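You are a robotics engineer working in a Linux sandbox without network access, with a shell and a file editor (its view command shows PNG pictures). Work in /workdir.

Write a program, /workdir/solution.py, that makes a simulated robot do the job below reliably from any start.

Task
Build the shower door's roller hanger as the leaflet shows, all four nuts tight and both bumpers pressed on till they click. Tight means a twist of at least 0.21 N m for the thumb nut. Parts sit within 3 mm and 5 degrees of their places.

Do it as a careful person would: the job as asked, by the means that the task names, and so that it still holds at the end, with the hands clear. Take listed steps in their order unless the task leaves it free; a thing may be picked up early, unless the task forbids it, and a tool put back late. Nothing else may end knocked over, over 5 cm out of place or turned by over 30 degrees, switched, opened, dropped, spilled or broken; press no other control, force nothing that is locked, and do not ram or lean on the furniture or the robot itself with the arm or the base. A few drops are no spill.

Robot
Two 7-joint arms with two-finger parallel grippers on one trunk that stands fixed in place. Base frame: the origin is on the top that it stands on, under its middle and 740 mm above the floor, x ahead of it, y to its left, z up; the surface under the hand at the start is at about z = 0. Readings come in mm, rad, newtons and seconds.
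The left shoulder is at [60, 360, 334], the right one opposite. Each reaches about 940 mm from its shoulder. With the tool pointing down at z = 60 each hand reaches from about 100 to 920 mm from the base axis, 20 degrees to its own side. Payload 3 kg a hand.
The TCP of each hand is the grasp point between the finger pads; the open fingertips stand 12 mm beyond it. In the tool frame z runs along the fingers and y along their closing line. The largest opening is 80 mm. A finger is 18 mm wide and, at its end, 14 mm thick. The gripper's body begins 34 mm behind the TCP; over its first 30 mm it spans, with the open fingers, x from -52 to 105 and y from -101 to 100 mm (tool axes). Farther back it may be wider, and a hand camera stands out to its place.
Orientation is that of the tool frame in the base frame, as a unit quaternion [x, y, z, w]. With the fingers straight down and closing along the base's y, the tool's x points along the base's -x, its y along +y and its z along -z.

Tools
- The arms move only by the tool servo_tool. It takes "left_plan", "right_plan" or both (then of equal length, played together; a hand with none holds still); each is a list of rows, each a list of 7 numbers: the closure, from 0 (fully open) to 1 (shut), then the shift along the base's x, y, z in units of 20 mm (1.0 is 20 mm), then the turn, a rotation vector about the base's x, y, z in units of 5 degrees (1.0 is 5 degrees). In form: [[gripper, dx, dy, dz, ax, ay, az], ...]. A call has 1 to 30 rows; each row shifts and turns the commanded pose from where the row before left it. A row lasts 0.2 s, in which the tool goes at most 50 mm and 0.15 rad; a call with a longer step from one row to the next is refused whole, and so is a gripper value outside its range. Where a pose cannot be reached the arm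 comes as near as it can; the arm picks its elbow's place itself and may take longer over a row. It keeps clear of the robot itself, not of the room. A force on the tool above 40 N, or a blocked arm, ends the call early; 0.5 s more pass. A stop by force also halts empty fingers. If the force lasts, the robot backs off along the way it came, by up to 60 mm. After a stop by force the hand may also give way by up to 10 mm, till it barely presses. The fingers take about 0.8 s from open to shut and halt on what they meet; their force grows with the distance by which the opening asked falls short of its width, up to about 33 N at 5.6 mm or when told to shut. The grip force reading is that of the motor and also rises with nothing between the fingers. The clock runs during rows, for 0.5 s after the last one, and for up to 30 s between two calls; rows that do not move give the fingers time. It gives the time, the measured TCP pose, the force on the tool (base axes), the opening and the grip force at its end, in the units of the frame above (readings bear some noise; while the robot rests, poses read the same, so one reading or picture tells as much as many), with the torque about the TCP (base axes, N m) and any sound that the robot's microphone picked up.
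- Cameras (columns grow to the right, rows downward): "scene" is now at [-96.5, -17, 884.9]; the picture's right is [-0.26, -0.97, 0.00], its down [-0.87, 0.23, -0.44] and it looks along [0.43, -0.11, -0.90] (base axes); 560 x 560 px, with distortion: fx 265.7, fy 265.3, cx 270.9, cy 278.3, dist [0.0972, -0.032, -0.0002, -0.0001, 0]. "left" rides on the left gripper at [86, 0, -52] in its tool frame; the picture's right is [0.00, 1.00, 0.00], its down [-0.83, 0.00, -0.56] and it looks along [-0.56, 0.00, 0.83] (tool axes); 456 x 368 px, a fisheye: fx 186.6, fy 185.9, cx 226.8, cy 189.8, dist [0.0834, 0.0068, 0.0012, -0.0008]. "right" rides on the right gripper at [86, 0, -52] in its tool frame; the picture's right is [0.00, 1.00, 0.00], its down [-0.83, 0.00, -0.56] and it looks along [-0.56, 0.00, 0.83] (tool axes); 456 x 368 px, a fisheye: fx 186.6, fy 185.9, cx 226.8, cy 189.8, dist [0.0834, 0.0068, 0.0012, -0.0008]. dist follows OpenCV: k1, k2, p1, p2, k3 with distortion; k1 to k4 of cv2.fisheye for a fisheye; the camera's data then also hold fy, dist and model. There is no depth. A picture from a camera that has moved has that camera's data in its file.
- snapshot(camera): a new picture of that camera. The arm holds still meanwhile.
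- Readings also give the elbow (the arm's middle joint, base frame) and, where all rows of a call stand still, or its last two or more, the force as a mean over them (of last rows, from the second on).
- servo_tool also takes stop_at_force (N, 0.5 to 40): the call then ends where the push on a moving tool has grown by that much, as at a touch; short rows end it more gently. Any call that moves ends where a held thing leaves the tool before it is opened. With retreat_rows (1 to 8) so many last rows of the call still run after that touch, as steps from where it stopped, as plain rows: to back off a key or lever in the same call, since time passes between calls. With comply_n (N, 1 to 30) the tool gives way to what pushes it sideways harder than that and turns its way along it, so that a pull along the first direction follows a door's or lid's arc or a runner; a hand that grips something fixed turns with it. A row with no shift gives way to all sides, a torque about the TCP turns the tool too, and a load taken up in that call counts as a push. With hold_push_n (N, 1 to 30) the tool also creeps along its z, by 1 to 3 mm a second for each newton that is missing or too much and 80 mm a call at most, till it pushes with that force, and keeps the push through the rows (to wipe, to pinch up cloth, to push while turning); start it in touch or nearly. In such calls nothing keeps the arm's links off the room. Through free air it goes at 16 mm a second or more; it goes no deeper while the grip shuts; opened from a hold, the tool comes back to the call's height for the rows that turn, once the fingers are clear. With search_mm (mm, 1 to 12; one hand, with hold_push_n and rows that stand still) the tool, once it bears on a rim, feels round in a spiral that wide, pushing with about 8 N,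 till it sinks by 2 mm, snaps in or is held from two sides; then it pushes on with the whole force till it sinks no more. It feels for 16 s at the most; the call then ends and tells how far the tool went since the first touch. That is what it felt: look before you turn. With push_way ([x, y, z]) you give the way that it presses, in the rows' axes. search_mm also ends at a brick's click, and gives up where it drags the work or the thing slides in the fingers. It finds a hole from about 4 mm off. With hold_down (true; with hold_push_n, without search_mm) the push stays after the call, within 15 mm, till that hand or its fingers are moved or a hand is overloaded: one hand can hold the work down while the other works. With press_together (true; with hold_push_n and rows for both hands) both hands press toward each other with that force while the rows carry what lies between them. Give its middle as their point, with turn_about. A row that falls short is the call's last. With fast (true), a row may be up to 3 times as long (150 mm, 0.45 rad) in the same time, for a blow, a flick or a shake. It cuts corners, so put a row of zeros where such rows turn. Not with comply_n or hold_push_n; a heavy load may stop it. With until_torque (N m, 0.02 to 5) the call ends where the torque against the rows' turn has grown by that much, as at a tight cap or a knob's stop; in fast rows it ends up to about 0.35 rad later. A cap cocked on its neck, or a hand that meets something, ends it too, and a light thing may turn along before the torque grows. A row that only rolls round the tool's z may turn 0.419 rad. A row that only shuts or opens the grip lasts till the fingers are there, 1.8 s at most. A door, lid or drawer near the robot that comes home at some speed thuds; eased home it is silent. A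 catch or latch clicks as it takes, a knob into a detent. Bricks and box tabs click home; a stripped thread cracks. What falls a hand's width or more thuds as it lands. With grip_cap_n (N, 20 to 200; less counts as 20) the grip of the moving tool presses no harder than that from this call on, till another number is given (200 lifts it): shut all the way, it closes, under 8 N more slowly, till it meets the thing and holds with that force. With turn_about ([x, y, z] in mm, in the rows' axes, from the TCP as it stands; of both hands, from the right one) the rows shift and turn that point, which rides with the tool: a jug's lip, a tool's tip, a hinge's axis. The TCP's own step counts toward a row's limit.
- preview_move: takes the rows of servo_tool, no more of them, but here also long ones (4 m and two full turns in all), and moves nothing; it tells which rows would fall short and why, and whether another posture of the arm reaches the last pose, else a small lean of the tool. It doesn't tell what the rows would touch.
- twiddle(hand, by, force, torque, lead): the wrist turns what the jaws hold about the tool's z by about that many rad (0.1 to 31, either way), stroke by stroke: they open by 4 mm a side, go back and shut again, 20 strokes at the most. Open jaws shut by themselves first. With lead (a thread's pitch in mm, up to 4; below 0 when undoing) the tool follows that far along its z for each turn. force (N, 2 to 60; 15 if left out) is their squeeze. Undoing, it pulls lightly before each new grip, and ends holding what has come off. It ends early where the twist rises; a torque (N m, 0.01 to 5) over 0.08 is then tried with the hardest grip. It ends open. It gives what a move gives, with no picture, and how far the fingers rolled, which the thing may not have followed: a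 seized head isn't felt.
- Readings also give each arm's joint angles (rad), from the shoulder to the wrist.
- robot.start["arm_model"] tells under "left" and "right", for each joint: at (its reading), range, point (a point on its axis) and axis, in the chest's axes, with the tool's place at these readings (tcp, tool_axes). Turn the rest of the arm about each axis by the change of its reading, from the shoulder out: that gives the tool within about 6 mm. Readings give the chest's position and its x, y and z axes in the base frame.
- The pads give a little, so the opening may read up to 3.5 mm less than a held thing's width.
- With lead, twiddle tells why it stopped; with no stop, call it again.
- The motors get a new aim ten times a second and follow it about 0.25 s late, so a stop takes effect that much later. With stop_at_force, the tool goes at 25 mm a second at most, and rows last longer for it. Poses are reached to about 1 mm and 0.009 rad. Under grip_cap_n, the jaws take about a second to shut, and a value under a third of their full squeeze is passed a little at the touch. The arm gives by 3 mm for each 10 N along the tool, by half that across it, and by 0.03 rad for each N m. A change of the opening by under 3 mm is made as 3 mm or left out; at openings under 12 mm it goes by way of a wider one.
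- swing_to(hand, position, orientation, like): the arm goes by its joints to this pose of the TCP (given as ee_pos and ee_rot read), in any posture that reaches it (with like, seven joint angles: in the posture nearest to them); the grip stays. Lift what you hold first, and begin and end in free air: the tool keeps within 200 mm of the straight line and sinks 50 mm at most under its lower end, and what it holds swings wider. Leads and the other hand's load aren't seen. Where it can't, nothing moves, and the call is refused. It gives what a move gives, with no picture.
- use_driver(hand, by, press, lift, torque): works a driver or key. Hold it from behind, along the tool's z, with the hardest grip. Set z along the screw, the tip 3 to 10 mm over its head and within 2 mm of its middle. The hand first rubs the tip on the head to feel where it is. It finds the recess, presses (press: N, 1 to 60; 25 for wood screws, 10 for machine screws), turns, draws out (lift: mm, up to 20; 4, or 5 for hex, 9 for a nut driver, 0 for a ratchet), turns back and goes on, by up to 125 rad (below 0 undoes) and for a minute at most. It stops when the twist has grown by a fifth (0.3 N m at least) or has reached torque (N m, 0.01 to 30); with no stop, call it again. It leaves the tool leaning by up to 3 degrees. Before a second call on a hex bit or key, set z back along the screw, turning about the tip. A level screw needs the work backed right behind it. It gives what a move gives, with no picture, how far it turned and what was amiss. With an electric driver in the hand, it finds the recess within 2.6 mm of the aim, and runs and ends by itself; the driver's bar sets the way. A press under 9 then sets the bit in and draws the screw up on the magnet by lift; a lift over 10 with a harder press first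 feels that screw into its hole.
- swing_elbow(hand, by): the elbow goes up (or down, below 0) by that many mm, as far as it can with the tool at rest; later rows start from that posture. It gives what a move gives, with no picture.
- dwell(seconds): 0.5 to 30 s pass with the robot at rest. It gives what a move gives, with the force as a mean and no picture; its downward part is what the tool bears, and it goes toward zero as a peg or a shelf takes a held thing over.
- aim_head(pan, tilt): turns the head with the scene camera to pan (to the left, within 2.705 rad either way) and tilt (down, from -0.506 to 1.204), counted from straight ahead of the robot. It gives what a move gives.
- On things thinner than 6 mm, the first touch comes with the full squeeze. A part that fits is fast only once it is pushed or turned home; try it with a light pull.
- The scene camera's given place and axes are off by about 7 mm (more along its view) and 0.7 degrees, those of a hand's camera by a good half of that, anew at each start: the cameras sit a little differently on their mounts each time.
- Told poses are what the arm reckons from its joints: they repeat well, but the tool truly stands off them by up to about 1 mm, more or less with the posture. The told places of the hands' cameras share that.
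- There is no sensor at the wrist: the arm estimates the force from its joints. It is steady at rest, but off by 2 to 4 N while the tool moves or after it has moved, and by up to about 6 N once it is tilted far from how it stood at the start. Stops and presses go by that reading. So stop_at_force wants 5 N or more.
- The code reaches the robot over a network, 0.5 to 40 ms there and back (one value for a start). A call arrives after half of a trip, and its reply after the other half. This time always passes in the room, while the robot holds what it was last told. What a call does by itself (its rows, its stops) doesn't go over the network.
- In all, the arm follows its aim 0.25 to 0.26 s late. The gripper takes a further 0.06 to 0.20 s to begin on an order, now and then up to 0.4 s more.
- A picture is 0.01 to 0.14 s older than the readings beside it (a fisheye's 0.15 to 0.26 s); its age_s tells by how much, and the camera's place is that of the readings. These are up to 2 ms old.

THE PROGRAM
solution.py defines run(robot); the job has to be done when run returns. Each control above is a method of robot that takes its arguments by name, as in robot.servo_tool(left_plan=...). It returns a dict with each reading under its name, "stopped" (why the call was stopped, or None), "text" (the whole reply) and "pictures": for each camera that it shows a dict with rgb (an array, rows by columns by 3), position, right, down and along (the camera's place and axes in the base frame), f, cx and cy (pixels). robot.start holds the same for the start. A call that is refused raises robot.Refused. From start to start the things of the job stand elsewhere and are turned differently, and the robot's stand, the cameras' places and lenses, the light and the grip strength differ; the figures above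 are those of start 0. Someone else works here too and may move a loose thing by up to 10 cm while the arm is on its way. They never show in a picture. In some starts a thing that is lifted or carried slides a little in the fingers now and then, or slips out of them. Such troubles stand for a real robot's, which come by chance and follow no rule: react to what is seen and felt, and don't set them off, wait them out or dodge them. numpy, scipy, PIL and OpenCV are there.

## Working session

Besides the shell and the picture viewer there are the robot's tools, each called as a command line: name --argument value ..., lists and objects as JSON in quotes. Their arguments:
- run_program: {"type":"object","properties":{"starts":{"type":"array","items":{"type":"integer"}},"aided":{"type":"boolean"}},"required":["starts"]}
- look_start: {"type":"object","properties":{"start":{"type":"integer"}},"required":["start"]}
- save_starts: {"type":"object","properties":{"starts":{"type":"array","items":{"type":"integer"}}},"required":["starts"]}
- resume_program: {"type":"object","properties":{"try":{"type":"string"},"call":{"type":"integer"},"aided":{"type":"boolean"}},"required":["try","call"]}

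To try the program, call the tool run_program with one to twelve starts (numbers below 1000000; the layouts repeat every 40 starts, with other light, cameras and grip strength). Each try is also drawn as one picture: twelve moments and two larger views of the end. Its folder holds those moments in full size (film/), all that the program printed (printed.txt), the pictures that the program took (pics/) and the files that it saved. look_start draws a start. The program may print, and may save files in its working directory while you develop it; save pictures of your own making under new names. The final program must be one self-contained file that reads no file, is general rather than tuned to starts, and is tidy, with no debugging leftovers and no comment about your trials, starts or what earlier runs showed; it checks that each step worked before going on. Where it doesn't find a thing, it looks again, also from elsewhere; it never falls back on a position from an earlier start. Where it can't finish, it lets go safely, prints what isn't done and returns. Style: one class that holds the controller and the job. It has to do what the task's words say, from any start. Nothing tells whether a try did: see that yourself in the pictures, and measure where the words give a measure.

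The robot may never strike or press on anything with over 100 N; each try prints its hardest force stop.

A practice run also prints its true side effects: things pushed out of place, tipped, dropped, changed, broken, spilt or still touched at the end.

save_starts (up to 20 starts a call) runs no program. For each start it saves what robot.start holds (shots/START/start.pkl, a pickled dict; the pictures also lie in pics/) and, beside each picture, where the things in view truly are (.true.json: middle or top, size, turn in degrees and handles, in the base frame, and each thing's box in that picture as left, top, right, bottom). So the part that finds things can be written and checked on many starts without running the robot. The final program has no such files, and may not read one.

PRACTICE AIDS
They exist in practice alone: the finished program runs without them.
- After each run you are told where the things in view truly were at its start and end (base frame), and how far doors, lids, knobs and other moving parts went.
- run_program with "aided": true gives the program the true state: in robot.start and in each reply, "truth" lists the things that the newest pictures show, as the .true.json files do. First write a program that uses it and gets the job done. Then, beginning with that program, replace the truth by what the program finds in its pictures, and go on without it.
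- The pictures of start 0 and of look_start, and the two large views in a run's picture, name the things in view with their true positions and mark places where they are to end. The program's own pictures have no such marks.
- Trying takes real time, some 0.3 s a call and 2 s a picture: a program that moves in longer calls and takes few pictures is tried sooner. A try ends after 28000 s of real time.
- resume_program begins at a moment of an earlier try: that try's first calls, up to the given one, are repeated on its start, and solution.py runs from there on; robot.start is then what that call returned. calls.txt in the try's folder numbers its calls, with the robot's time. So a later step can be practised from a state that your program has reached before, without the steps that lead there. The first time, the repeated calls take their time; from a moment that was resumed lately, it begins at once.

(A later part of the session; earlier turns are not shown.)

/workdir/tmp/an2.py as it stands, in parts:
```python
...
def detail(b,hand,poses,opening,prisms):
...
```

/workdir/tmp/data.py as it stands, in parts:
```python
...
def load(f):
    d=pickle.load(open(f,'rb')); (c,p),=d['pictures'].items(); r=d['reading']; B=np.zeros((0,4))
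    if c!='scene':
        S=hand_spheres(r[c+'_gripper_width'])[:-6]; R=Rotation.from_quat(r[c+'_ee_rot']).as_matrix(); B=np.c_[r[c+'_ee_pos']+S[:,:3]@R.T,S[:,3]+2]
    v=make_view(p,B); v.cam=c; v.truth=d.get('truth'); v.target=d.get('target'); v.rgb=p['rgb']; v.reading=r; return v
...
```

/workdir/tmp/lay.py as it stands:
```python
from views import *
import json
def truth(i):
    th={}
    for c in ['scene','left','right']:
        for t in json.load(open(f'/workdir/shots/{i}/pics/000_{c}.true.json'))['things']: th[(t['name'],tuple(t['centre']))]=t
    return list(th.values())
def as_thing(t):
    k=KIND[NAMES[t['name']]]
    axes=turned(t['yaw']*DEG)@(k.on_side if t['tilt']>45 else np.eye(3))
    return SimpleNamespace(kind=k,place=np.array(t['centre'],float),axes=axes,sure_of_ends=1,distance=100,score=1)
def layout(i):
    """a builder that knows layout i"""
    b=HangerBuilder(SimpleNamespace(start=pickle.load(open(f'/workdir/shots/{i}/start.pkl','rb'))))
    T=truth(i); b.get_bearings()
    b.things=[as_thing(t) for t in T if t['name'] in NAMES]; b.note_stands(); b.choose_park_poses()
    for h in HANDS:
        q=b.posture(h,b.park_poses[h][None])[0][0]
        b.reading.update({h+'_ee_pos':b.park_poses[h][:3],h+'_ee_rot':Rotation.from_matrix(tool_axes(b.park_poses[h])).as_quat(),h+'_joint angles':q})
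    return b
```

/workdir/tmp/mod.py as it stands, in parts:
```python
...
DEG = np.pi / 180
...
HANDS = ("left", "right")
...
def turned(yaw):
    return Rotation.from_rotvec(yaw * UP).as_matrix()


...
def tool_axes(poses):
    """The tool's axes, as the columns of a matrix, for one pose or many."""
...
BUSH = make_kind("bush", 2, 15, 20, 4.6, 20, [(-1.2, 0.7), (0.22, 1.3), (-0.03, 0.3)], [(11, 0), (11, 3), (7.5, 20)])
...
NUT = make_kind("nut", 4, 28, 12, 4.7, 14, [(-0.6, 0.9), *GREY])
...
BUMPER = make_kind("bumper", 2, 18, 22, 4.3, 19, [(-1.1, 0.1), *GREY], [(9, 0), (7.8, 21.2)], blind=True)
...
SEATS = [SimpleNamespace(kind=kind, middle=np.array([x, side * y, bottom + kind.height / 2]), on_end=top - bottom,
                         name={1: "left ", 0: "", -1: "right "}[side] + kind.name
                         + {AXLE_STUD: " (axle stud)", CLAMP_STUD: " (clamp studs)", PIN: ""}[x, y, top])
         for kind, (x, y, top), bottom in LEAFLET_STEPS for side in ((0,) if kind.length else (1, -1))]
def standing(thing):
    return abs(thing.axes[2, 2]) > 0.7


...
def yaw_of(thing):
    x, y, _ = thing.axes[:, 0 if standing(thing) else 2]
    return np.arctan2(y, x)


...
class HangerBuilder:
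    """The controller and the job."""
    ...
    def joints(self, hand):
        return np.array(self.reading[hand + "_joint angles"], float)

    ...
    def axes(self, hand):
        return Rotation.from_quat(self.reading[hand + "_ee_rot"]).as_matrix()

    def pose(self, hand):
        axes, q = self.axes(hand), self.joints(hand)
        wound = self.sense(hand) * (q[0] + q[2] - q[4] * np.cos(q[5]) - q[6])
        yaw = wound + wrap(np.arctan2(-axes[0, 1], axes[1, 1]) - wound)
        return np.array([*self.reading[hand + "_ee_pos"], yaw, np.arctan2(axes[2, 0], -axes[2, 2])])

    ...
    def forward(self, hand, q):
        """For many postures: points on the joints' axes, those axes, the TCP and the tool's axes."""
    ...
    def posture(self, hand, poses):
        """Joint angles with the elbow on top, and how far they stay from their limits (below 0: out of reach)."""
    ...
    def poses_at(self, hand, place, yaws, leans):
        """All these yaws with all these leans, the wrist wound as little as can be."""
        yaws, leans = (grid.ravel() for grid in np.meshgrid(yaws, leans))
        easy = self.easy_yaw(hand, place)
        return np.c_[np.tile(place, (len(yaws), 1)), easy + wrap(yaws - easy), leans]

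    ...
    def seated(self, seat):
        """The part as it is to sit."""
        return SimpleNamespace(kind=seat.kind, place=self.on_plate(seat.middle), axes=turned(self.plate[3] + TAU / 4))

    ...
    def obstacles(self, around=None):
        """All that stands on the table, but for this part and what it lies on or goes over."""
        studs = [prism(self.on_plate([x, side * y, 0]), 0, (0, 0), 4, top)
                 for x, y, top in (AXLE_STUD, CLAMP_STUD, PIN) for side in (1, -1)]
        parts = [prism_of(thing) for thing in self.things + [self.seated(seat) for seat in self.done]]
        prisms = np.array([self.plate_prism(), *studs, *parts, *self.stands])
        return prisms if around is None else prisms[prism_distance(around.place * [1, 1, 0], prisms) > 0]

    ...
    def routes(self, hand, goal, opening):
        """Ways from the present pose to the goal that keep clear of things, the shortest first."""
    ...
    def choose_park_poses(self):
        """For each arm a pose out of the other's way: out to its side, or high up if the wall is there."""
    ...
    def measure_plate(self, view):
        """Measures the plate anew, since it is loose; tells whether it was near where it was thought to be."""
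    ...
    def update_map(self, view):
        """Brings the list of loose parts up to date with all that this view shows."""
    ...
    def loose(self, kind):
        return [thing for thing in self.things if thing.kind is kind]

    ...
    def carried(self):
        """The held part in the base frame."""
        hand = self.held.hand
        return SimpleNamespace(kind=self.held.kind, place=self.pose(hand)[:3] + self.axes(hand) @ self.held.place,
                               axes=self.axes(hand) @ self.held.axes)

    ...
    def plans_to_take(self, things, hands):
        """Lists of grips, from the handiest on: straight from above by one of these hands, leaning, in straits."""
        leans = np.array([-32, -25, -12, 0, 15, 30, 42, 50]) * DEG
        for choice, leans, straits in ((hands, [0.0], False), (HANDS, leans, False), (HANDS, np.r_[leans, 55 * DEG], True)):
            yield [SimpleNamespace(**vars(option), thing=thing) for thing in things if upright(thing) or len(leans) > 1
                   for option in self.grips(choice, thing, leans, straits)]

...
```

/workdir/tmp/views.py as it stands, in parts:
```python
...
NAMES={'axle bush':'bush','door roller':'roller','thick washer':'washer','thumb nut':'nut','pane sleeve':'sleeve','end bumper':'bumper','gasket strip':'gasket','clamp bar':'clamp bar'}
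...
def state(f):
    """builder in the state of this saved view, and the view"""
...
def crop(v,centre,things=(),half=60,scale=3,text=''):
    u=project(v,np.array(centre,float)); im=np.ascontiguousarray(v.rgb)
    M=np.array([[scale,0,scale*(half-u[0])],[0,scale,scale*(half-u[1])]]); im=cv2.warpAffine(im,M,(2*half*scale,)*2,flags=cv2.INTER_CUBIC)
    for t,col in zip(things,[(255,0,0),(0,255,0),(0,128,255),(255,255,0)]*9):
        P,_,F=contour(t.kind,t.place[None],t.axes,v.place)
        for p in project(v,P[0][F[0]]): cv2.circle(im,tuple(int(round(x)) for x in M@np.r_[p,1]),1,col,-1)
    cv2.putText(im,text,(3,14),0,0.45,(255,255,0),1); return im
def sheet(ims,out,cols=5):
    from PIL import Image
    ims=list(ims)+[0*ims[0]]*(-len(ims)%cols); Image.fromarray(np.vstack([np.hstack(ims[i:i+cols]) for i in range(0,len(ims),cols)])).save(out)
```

```bash
cd /workdir; grep -h "on stud" runs/019_start*/log.txt | sed -E 's/^[0-9]+ #[0-9]+ on stud (left |right )?//' | awk '{k=$1; if($1=="nut")k=$1 $2; print k, $0}' | sort | awk '{print}' | grep -E "^(gasket|clamp|washer|sleeve)" | cut -d' ' -f2- | sed -E 's/\((clamp studs|axle stud)\)//' | awk '{printf "%s | ", $0; if(NR%3==0) print ""}' | cut -c1-200; sed -n '/^1278/,/^1349/p' runs/019_start22/log.txt | cut -c1-200 | head -5; grep -A30 "===== right nut (clamp" runs/019_start22/log.txt | cut -c1-200 | head -40
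```

```text
clamp bar  0.31 [ 0.8 -0.8 -1. ] 0.04 | clamp bar  0.32 [ 0.8 -0.8 -1. ] 0.04 | clamp bar  0.55 [ 0.8 -0.8  1. ] 1.0 | 
clamp bar  0.56 [ 0.  -0.8  1. ] 1.0 | clamp bar  0.58 [ 0.  -0.8  0. ] 1.0 | clamp bar  0.58 [0.8 0.8 2. ] 1.0 | 
clamp bar  0.59 [ 0.8 -0.8  2.5] 1.0 | clamp bar  0.6 [0.8 0.  1. ] 1.0 | clamp bar  0.61 [ 0.  -0.8  1.5] 1.0 | 
clamp bar  0.63 [0. 0. 1.] 1.0 | clamp bar  0.63 [0.8 0.8 1.5] 1.0 | clamp bar  0.64 [0.8 0.  0.5] 1.0 | 
gasket  0.58 [0.  0.8 2.5] 0.96 | gasket  0.59 [0.8 0.8 2. ] 0.96 | gasket  0.6 [0.  0.8 1.5] 0.96 | 
gasket  0.61 [0.  0.8 2.5] 0.96 | gasket  0.61 [0.8 0.  2. ] 0.93 | gasket  0.62 [ 0.  -0.8  2.5] 0.96 | 
gasket  0.64 [ 0.  -0.8  2. ] 0.96 | gasket  0.65 [ 0.  -0.8  3. ] 0.96 | gasket  0.65 [ 0.  -0.8  4. ] 0.96 | 
gasket  0.65 [0.  0.8 3.5] 0.96 | gasket  0.65 [0.  0.8 4. ] 0.96 | gasket  0.65 [0.8 0.8 1.5] 0.96 | 
gasket  0.66 [0. 0. 3.] 0.96 | gasket  0.67 [ 0.  -0.8  2. ] 0.96 | gasket  0.67 [0.  0.8 2. ] 0.96 | 
gasket  0.67 [0.  0.8 3.5] 0.96 | gasket  0.68 [0.8 0.8 3. ] 0.93 | sleeve  0.14 [-0.8  0.8  0.5] 0.0 | 
sleeve  0.14 [0.8 0.8 3.5] 0.0 | sleeve  0.15 [ 0.  -0.8  7. ] 0.0 | sleeve  0.15 [0.8 0.  7. ] 0.0 | 
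sleeve  0.16 [-0.8  0.   0.5] 0.0 | sleeve  0.18 [ 0.8 -0.8  1.5] 0.0 | sleeve  0.18 [0.  0.8 4.5] 0.0 | 
sleeve  0.22 [ 0.  -0.8  4.5] 0.0 | sleeve  0.44 [ 0.8 -0.8  0.5] 0.69 | sleeve  0.44 [-0.8  0.   0.5] 0.69 | 
sleeve  0.45 [ 0.  -0.8 -1. ] 0.69 | sleeve  0.45 [0.  0.8 1. ] 0.56 | sleeve  0.45 [0.  0.8 1. ] 0.62 | 
sleeve  0.45 [0.8 0.  0. ] 0.69 | sleeve  0.46 [ 0.  0. -1.] 0.75 | sleeve  0.46 [ 0.8  0.  -0.5] 0.69 | 
sleeve  0.46 [ 0.8 -0.8  0.5] 0.75 | sleeve  0.46 [ 0.8 -0.8  0.5] 0.75 | sleeve  0.47 [ 0.  -0.8 -1. ] 0.81 | 
sleeve  0.47 [ 0.8  0.  -0.5] 0.75 | sleeve  0.47 [ 0.8 -0.8  0.5] 0.81 | sleeve  0.47 [0.8 0.8 0. ] 0.69 | 
sleeve  0.48 [ 0.8  0.  -1. ] 0.75 | sleeve  0.48 [-0.8  0.8 -1. ] 0.62 | sleeve  0.49 [0.8 0.8 1. ] 0.56 | 
sleeve  0.51 [ 0.  0. -1.] 0.75 | sleeve  0.51 [0.  0.  0.5] 0.75 | sleeve  0.51 [0.8 0.8 3. ] 0.75 | 
washer  0.24 [ 0.   0.8 -1. ] 0.0 | washer  0.26 [ 0.   0.8 -1. ] 0.0 | washer  0.43 [-0.8  0.8 -1. ] 0.8 | 
washer  0.44 [ 0.   0.8 -0.5] 0.85 | washer  0.47 [ 0.   0.8 -0.5] 0.85 | washer  0.47 [ 0.8 -0.8 -1. ] 0.85 | 
washer  0.47 [-0.8 -0.8 -0.5] 0.85 | washer  0.48 [ 0.   0.8 -0.5] 0.8 | washer  0.48 [ 0.   0.8 -1. ] 0.8 | 
washer  0.48 [-0.8  0.  -1. ] 0.9 | washer  0.49 [ 0.   0.8 -1. ] 0.8 | washer  0.49 [-0.8  0.8 -1. ] 0.85 | 
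washer  0.5 [ 0.  -0.8 -1. ] 0.8 | washer  0.5 [ 0.8  0.  -1. ] 0.85 | washer  0.51 [-0.8  0.   0. ] 0.8 | 
washer  0.51 [-0.8  0.  -1. ] 0.8 | washer  0.52 [ 0.   0.8 -0.5] 0.8 | washer  0.52 [ 0.   0.8 -0.5] 0.85 | 
washer  0.52 [-0.8  0.8 -0.5] 0.8 | washer  0.53 [-0.8  0.  -0.5] 0.85 | washer  0.53 [-0.8 -0.8 -0.5] 0.85 | 
washer  0.56 [-0.8  0.8 -1. ] 0.85 | washer  0.56 [-0.8  0.8 -1. ] 0.85 | washer  0.57 [-0.8  0.  -1. ] 0.9 | 
1278 #1062 on stud clamp bar (clamp studs) 0.6 [0.8 0.  1. ] 1.0
1278 #1062 ===== left nut (clamp studs)
1288 #1066 swing left
1294 #1066 MISHAP no nut can be reached
1314 #1068 ===== left nut (clamp studs)
1478 #1155 ===== right nut (clamp studs)
1482 #1157 MISHAP no nut can be reached
1500 #1159 ===== right nut (clamp studs)
1504 #1163 on stud right nut (clamp studs) -0.02 [ 0.8 -0.8 -1. ] 0.85
1506 #1167 on stud right nut (clamp studs) -0.01 [-0.8  0.8  0. ] 0.65
1510 #1169 MISHAP no nut can be reached
1529 #1171 ===== right nut (clamp studs)
1534 #1175 on stud right nut (clamp studs) 0.09 [ 0.  -0.8  3. ] 1.0
1548 #1182 on stud right nut (clamp studs) 0.02 [ 0.8 -0.8 -1. ] 0.85
1561 #1185 MISHAP no nut can be reached
1577 #1187 ===== right nut (clamp studs)
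1583 #1191 on stud right nut (clamp studs) 0.08 [-0.8  0.   0. ] 0.75
1597 #1198 on stud right nut (clamp studs) 0.09 [0.8 0.8 1.5] 0.65
1608 #1201 MISHAP no nut can be reached
1624 #1203 ===== right nut (clamp studs)
1629 #1207 on stud right nut (clamp studs) 0.09 [ 0.  -0.8  3. ] 1.0
1634 #1211 on stud right nut (clamp studs) -0.01 [-0.8  0.8 10.5] 0.35
1638 #1213 MISHAP no nut can be reached
1658 #1215 ===== right nut (clamp studs)
1668 #1220 on stud right nut (clamp studs) -0.01 [-0.8  0.   1. ] 0.65
1683 #1227 on stud right nut (clamp studs) 0.06 [0.8 0.8 1.5] 0.65
1687 #1229 MISHAP no nut can be reached
1702 #1231 ===== right nut (clamp studs)
1708 #1235 on stud right nut (clamp studs) 0.06 [ 0.8 -0.8  1. ] 0.85
1722 #1242 on stud right nut (clamp studs) 0.09 [-0.8 -0.8  0.5] 0.65
1733 #1245 MISHAP no nut can be reached
1749 #1247 ===== right nut (clamp studs)
```

```bash
cd /workdir/tmp; cat > an3.py <<'E'
from views import *
rows=[]
for f in sorted(glob.glob('/workdir/runs/019_*/v*_fasten.pkl')):
    b,v=state(f); seat=SEATS[len(b.done)]
    if seat.kind not in (NUT,BUMPER,BUSH): continue
    before=b.plate.copy(); ok=b.measure_plate(v); s=b.seated(seat)
    T=[t for t in v.truth if NAMES.get(t['name'])==seat.kind.name]
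    if not T: continue
    t=min(T,key=lambda t:np.linalg.norm(t['centre']-s.place)); d=t['centre']-s.place
    if np.linalg.norm(d[:2])>3: continue
    rows.append((seat.name,d@turned(b.plate[3]),d@b.axes(v.camera),v.camera,b.plate-before))
    if seat.kind is BUMPER: print(f[18:40],seat.name,v.camera,'plate',d@turned(b.plate[3]),'tool',d@b.axes(v.camera),'moved',(b.plate-before)*[1,1,1,57],'yaw',(b.pose(v.camera)[3]-b.plate[3])/DEG%360//1,t['tilt'])
for n in dict.fromkeys(r[0] for r in rows):
    R=[r for r in rows if r[0]==n]; print(n,len(R),'plate',np.mean([r[1] for r in R],0),np.std([r[1] for r in R],0),'tool',np.mean([r[2] for r in R],0),np.std([r[2] for r in R],0),'moved',np.percentile([np.hypot(*r[4][:2]) for r in R],[50,90]))
E
python3 an3.py
```

```text
start0/v092_fasten.pkl left bumper right plate [ 0.7  -0.7  -0.13] tool [-0.27  0.95  0.13] moved [-0.13  0.12 -0.16  0.02] yaw 241.0 0
start0/v096_fasten.pkl right bumper right plate [ 0.66  0.23 -0.08] tool [-0.22 -0.66  0.08] moved [-0.59 -0.02  0.08 -0.  ] yaw 91.0 0
start18/v125_fasten.pk left bumper right plate [ 0.44 -0.27  0.33] tool [-0.03  0.52 -0.33] moved [ 0.07 -0.05  0.04  0.06] yaw 242.0 0
start18/v134_fasten.pk right bumper left plate [ 1.62 -1.16 -0.04] tool [ 1.86 -0.71  0.04] moved [-0.19  0.21 -0.01 -0.1 ] yaw 123.0 0
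start19/v132_fasten.pk right bumper right plate [ 0.7  -0.57  0.19] tool [ 0.9  -0.06 -0.19] moved [ 0.16 -0.27 -0.03  0.03] yaw 137.0 0
start2/v097_fasten.pkl left bumper left plate [0.9  0.6  0.17] tool [ 0.77  0.76 -0.17] moved [-0.07 -0.07  0.02  0.18] yaw 258.0 0
start2/v128_fasten.pkl right bumper left plate [ 0.91 -0.32  0.2 ] tool [ 0.96 -0.13 -0.2 ] moved [-0.14  0.02 -0.23 -0.07] yaw 152.0 0
start28/v114_fasten.pk left bumper right plate [ 1.76 -1.02 -0.49] tool [-0.93  1.81  0.49] moved [0.06 0.08 0.   0.17] yaw 267.0 0
start7/v108_fasten.pkl left bumper left plate [ 1.03  0.61 -0.32] tool [0.56 1.05 0.32] moved [-0.69  0.06  0.19 -0.12] yaw 272.0 0
left bush (axle stud) 12 plate [-0.43 -0.13 -0.05] [0.63 0.45 0.23] tool [-0.25 -0.    0.05] [0.76 0.42 0.23] moved [0.15 0.29]
right bush (axle stud) 11 plate [-0.32 -0.01 -0.19] [0.59 0.6  0.22] tool [-0.14 -0.19  0.19] [0.61 0.62 0.22] moved [0.19 0.32]
left nut (axle stud) 11 plate [0.14 0.49 0.03] [0.64 0.49 0.32] tool [-0.13  0.23 -0.03] [0.71 0.59 0.32] moved [0.45 1.17]
right nut (axle stud) 11 plate [-0.05 -0.07 -0.09] [0.53 0.4  0.27] tool [-0.16  0.12  0.09] [0.55 0.32 0.27] moved [0.48 1.04]
left nut (clamp studs) 10 plate [ 1.34  0.25 -0.24] [0.49 0.58 0.27] tool [ 0.34 -0.67  0.24] [1.28 0.49 0.27] moved [0.98 2.72]
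right nut (clamp studs) 8 plate [ 1.14  0.04 -0.26] [0.45 0.53 0.21] tool [ 0.81 -0.4   0.26] [0.84 0.52 0.21] moved [1.19 1.58]
left bumper 5 plate [ 0.97 -0.15 -0.09] [0.44 0.67 0.3 ] tool [0.02 1.02 0.09] [0.61 0.44 0.3 ] moved [0.1  0.49]
right bumper 4 plate [ 0.97 -0.45  0.07] [0.39 0.5  0.13] tool [ 0.87 -0.39 -0.07] [0.74 0.3  0.13] moved [0.3  0.51]
```

```bash
cd /workdir/tmp; cat > an4.py <<'E'
from lay import *
for r in sorted(glob.glob('/workdir/runs/019_*')):
    n=int(r.split('start')[-1]); b=HangerBuilder(SimpleNamespace(start=pickle.load(open(f'/workdir/shots/{n}/start.pkl','rb')))); D=[]
    for f in sorted(glob.glob(r+'/v*.pkl')):
        d=pickle.load(open(f,'rb')); c,=d['pictures']; b.reading.update(d['reading'])
        q,s=b.posture(c,b.pose(c)[None]); e=b.forward(c,q)[0][0,3]; e2=b.forward(c,b.joints(c)[None])[0][0,3]
        D.append(np.linalg.norm(e-e2))
        if n==22 and 26<len(D)<33: print(f[-18:],b.pose(c),b.joints(c),q[0],e,e2)
    print(n,np.percentile(D,[50,75,90,97,100]).round())
b=layout(26); b.done=SEATS[:15]; b.things=[]; seat=SEATS[15]; print(b.seated(seat).place,b.park_poses)
from an2 import detail
for hand in HANDS:
    poses=b.poses_at(hand,b.seated(seat).place+[0,0,8],np.arange(24)*15*DEG,[0.])
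    o,q=detail(b,hand,poses,28,b.obstacles(around=b.seated(seat)))
    for k,v in o.items(): print(hand,k,v.round().astype(int))
E
python3 an4.py
```

```text
0 [ 50.  72.  99. 118. 158.]
1 [ 62. 104. 130. 179. 217.]
12 [ 56.  88. 129. 176. 217.]
18 [ 79. 117. 179. 232. 252.]
19 [ 78. 117. 169. 238. 277.]
2 [ 63. 106. 150. 176. 218.]
rt22/v027_pick.pkl [323.   138.2   13.5    1.31   0.  ] [ 0.43  0.76  0.6   2.06 -0.81  0.57  0.31] [ 1.09  0.62 -0.    2.12 -0.    0.4  -0.22] [ 177.04 -137.75  542.66] [ 283.2  -205.28  515.28]
t22/v028_hover.pkl [168.  -53.8  90.1   2.1   0. ] [-0.57  0.2   1.61  2.91 -0.7   0.31 -0.38] [ 1.23 -0.04 -0.    2.95 -0.01  0.23 -0.86] [  83.51 -293.46  652.91] [ 153.37 -322.06  644.66]
22/v029_fasten.pkl [166.5  -54.9   90.     2.1    0.01] [-0.6   0.17  1.66  2.92 -0.66  0.29 -0.4 ] [ 1.23 -0.04 -0.    2.96 -0.03  0.23 -0.84] [  83.15 -294.24  653.09] [ 144.92 -318.72  646.66]
0_find_on_stud.pkl [265.8   44.4   90.4    2.09   0.  ] [ 0.06  0.41  0.93  2.5  -0.73  0.5  -0.48] [ 1.1   0.22 -0.    2.55 -0.    0.38 -0.99] [ 127.35 -227.27  624.7 ] [ 225.11 -283.58  605.19]
1_find_on_stud.pkl [266.3   44.8   89.5    2.62   0.  ] [-0.02  0.47  1.01  2.49 -0.82  0.55 -0.94] [ 1.1   0.22 -0.    2.55 -0.    0.37 -1.51] [ 127.92 -226.39  624.16] [ 243.2  -294.23  596.21]
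rt22/v032_pick.pkl [436.5   49.7   76.    -0.26  -0.01] [ 0.45  0.49  0.36  2.18 -0.35  0.53  1.33] [ 0.83  0.46 -0.01  2.19 -0.01  0.49  1.1 ] [ 203.43 -202.61  581.58] [ 242.82 -240.12  576.57]
22 [ 57. 102. 135. 158. 189.]
28 [ 57.  94. 127. 153. 192.]
3 [114. 142. 162. 188. 225.]
4 [107. 153. 190. 202. 253.]
5 [ 90. 116. 157. 216. 238.]
7 [ 53.  87. 122. 170. 223.]
[ 270. -363.   19.] {'left': array([ 60.  , 839.9 , 300.  ,   1.57,   0.  ]), 'right': array([  60.  , -840.1 ,  300.  ,   -1.57,    0.  ])}
left slack [ 55  53  27   0 -26  -4  22  49  55  55  55  55  55  55  55  55  55  55  55  55  55  55  55  55]
left hbody [38 44 59 57 58 49 47 49 59 76 91 92 96 92 91 74 58 49 47 49 59 76 57 43]
left hcore [-2  4 19 26 18  9  8  9 19 36 51 52 56 52 51 34 18  9  8  9 19 36 17  3]
left abody [28 28 28 28 28 28 28 28 28 28 28 28 28 28 28 28 28 28 28 28 28 28 28 28]
left acore [65 65 65 65 65 65 65 65 65 65 65 65 65 65 65 65 65 65 65 65 65 65 65 65]
left parked [2 2 2 2 2 2 2 2 2 2 2 2 2 2 2 2 2 2 2 2 2 2 2 2]
left own [405 405 405 405 405 405 405 405 405 405 405 405 405 405 405 405 405 405 405 405 405 405 405 405]
left room [192 189 173 161 153 150 150 152 159 166 155 149 149 154 163 161 153 150 150 152 159 170 185 192]
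left things [ 6  7  9 13 18 24 20 17 16 13  9  7  6  7  9 13 18 24 20 17 16 13  9  7]
right slack [-17 -17 -17 -17 -17 -17 -17 -17 -17 -17 -17 -17 -17 -17 -17 -27 -17 -17 -17 -17 -17 -17 -17 -17]
right hbody [38 44 59 57 58 49 47 49 59 76 91 92 96 92 91 74 58 49 47 49 59 76 57 43]
right hcore [-2  4 19 26 18  9  8  9 19 36 51 52 56 52 51 34 18  9  8  9 19 36 17  3]
right abody [1 1 1 1 1 1 1 1 1 1 1 1 1 1 1 1 1 1 1 1 1 1 1 1]
right acore [39 39 39 39 39 39 39 39 39 39 39 39 39 39 39 39 39 39 39 39 39 39 39 39]
right parked [488 488 488 488 488 488 488 488 488 488 488 488 488 488 488 488 488 488 488 488 488 488 488 488]
right own [100 100 100 100 100 100 100 100 100 100 100 100 100 100 100 100 100 100 100 100 100 100 100 100]
right room [192 189 173 161 153 150 150 152 159 166 155 149 149 154 163 161 153 150 150 152 159 170 185 192]
right things [ 6  7  9 13 18 24 20 17 16 13  9  7  6  7  9 13 18 24 20 17 16 13  9  7]
```

```bash
cd /workdir/tmp; ls ../runs/019_start22/v09*; python3 - <<'E'
from lay import *
b,v=state(sorted(glob.glob('/workdir/runs/019_start22/v*.pkl'))[-1]); b.choose_park_poses(); print(b.park_poses)
print([(t.kind.name,t.place.round(),round(t.score,2),standing(t)) for t in b.things])
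for h in HANDS:
    q=b.posture(h,b.park_poses[h][None])[0][0]
    b.reading.update({h+'_ee_pos':b.park_poses[h][:3],h+'_ee_rot':Rotation.from_matrix(tool_axes(b.park_poses[h])).as_quat(),h+'_joint angles':q})
for fam in b.plans_to_take(b.loose(NUT),['right']):
    fam=sorted(fam,key=lambda o:o.cost); print(len(fam))
    for o in fam[:4]:
        t0=time.time(); r=list(b.routes(o.hand,o.stops[0],o.opening)); print('  ',o.hand,o.stops[1],round(o.cost,1),len(r),round(time.time()-t0,1))
E
```

```text
../runs/019_start22/v090_find_on_stud.pkl
../runs/019_start22/v091_find_on_stud.pkl
../runs/019_start22/v092_find_on_stud.pkl
../runs/019_start22/v093_find_on_stud.pkl
../runs/019_start22/v094_find_on_stud.pkl
../runs/019_start22/v095_find_on_stud.pkl
../runs/019_start22/v096_find_on_stud.pkl
../runs/019_start22/v097_find_on_stud.pkl
../runs/019_start22/v098_find_on_stud.pkl
../runs/019_start22/v099_find_on_stud.pkl
{'left': array([ 59.9 , 839.9 , 300.  ,   1.57,   0.  ]), 'right': array([ 209.9 , -100.29,  620.  ,    1.05,    0.  ])}
[('bumper', array([  30., -142.,    8.]), np.float64(0.54), np.False_), ('bumper', array([  8., 143.,   8.]), np.float64(0.47), np.False_), ('nut', array([-112.,   60.,    6.]), np.float64(0.52), np.True_)]
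0
38
   right [-111.53   59.57   15.79    2.88    0.73] 4.2 0 0.3
   right [-111.53   59.57   15.79    2.62    0.73] 4.3 0 0.3
   right [-111.53   59.57   15.79    3.14    0.73] 4.4 0 0.3
   left [-111.53   59.57   15.71   -2.88    0.52] 4.4 0 0.4
299
   right [-111.53   59.57   15.79    3.01    0.73] 4.1 0 0.3
   right [-111.53   59.57   15.79    2.88    0.73] 4.2 0 0.3
   right [-111.53   59.57   15.79    2.75    0.73] 4.3 0 0.3
   right [-111.53   59.57   15.79    2.62    0.73] 4.3 0 0.3
```

```bash
cd /workdir/tmp; grep -B3 -A1 "v100 pick" ../runs/019_start1/log.txt | cut -c1-150; grep -B3 "v90 pick" ../runs/019_start4/log.txt| cut -c1-150; grep -B3 "v103 pick" ../runs/019_start18/log.txt| cut -c1-150; grep -B3 "v119 pick" ../runs/019_start2/log.txt| cut -c1-150;  python3 - <<'E'
from lay import *
ims=[];ims2=[]
for s,k in ((1,100),(4,90),(18,103),(2,119),(0,86)):
    b,v=state(f'/workdir/runs/019_start{s}/v{k-1:03d}_pick.pkl'); b2,v2=state(f'/workdir/runs/019_start{s}/v{k:03d}_pick.pkl')
    b.update_map(v); C=b2.carried(); t=min(b.loose(BUMPER),key=lambda t:np.linalg.norm(t.place-C.place))
    T=min([x for x in v.truth if x['name']=='end bumper'],key=lambda x:np.linalg.norm(x['centre']-t.place))
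    T2=min([x for x in v2.truth if x['name']=='end bumper'],key=lambda x:np.linalg.norm(x['centre']-t.place))
    print(s,t.place,round(yaw_of(t)/DEG),round(t.score,2),T['centre'],T['yaw'],T['tilt'],T2['centre'],T2['yaw'],T2['tilt'],b2.pose(v.camera))
    ims.append(crop(v,t.place,[t],40,3,f'{s}')); ims2.append(crop(v2,C.place,[C],40,3))
sheet(ims+ims2,'a.png')
E
```

```text
1341 #979   v99 map [280. -51.  96.] gas0 cla0 rol0 was0 bus0 sle0 nut0 bum2 cpu 0.09
1341 #979 seize left bumper [ 196.34 -114.81    8.36] axis [-0.83 -0.55  0.06] score 0.62 yaw/lean [-146.4  -12. ]
1347 #984   width 14.5 [ 1.62 -0.    6.23]
1348 #986   v100 pick in hand: truth-belief (tool) [11.69  0.17 -3.14] tilt 94
1350 #987 set_down
1068 #694   v89 map [ 324. -105.  144.] gas0 cla0 rol0 was0 bus0 sle0 nut0 bum2 cpu 0.52
1068 #694 seize left bumper [ 324.81 -101.43    8.36] axis [ 0.26 -0.96 -0.06] score 0.68 yaw/lean [-75.  42.]
1074 #699   width 14.4 [-5.02  0.    6.29]
1075 #701   v90 pick in hand: truth-belief (tool) [ 6.15 -0.34  4.69] tilt 91
1170 #783   v102 map [126.  40. 111.] gas0 cla0 rol0 was0 bus0 sle0 nut0 bum2 cpu 0.5
1170 #783 seize left bumper [200.46   0.71   8.36] axis [-0.86  0.5  -0.06] score 0.6 yaw/lean [-30.   0.]
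1174 #786   width 15.0 [0.11 0.   4.84]
1176 #788   v103 pick in hand: truth-belief (tool) [-4.42 -0.06 -1.65] tilt 94
1321 #927   v118 map [239. -48.  63.] gas0 cla0 rol0 was0 bus0 sle0 nut0 bum1 cpu 0.26
1321 #927 seize left bumper [ 241.48 -163.61    8.36] axis [ 0.02  1.   -0.06] score 0.72 yaw/lean [-90.96 -25.  ]
1328 #933   width 15.4 [2.93 0.   7.17]
1329 #935   v119 pick in hand: truth-belief (tool) [-6.15  0.01  2.19] tilt 93
1 [ 196.34 -114.81    8.36] -146 0.62 [196.0, -114.0, 9.0] -146.0 93 [207.0, -109.0, 9.0] 151.0 94 [ 196.6  -115.7    14.8    -2.55   -0.21]
4 [ 324.81 -101.43    8.36] -75 0.68 [325.0, -101.0, 9.0] -76.0 93 [322.0, -94.0, 9.0] 9.0 91 [ 324.5  -101.8    16.4    -1.31    0.73]
18 [200.46   0.71   8.36] 150 0.6 [200.0, 0.0, 9.0] -139.0 93 [204.0, -2.0, 10.0] -134.0 94 [200.3    0.2   13.2   -0.52   0.  ]
2 [ 241.48 -163.61    8.36] 89 0.72 [241.0, -162.0, 9.0] 173.0 93 [241.0, -170.0, 9.0] 170.0 93 [ 241.2  -163.1    16.1    -1.6    -0.44]
0 [ 202.01 -276.27    8.36] 80 0.66 [201.0, -277.0, 9.0] 81.0 93 [201.0, -280.0, 9.0] 157.0 93 [ 201.6  -275.8    14.8     1.38    0.87]
```

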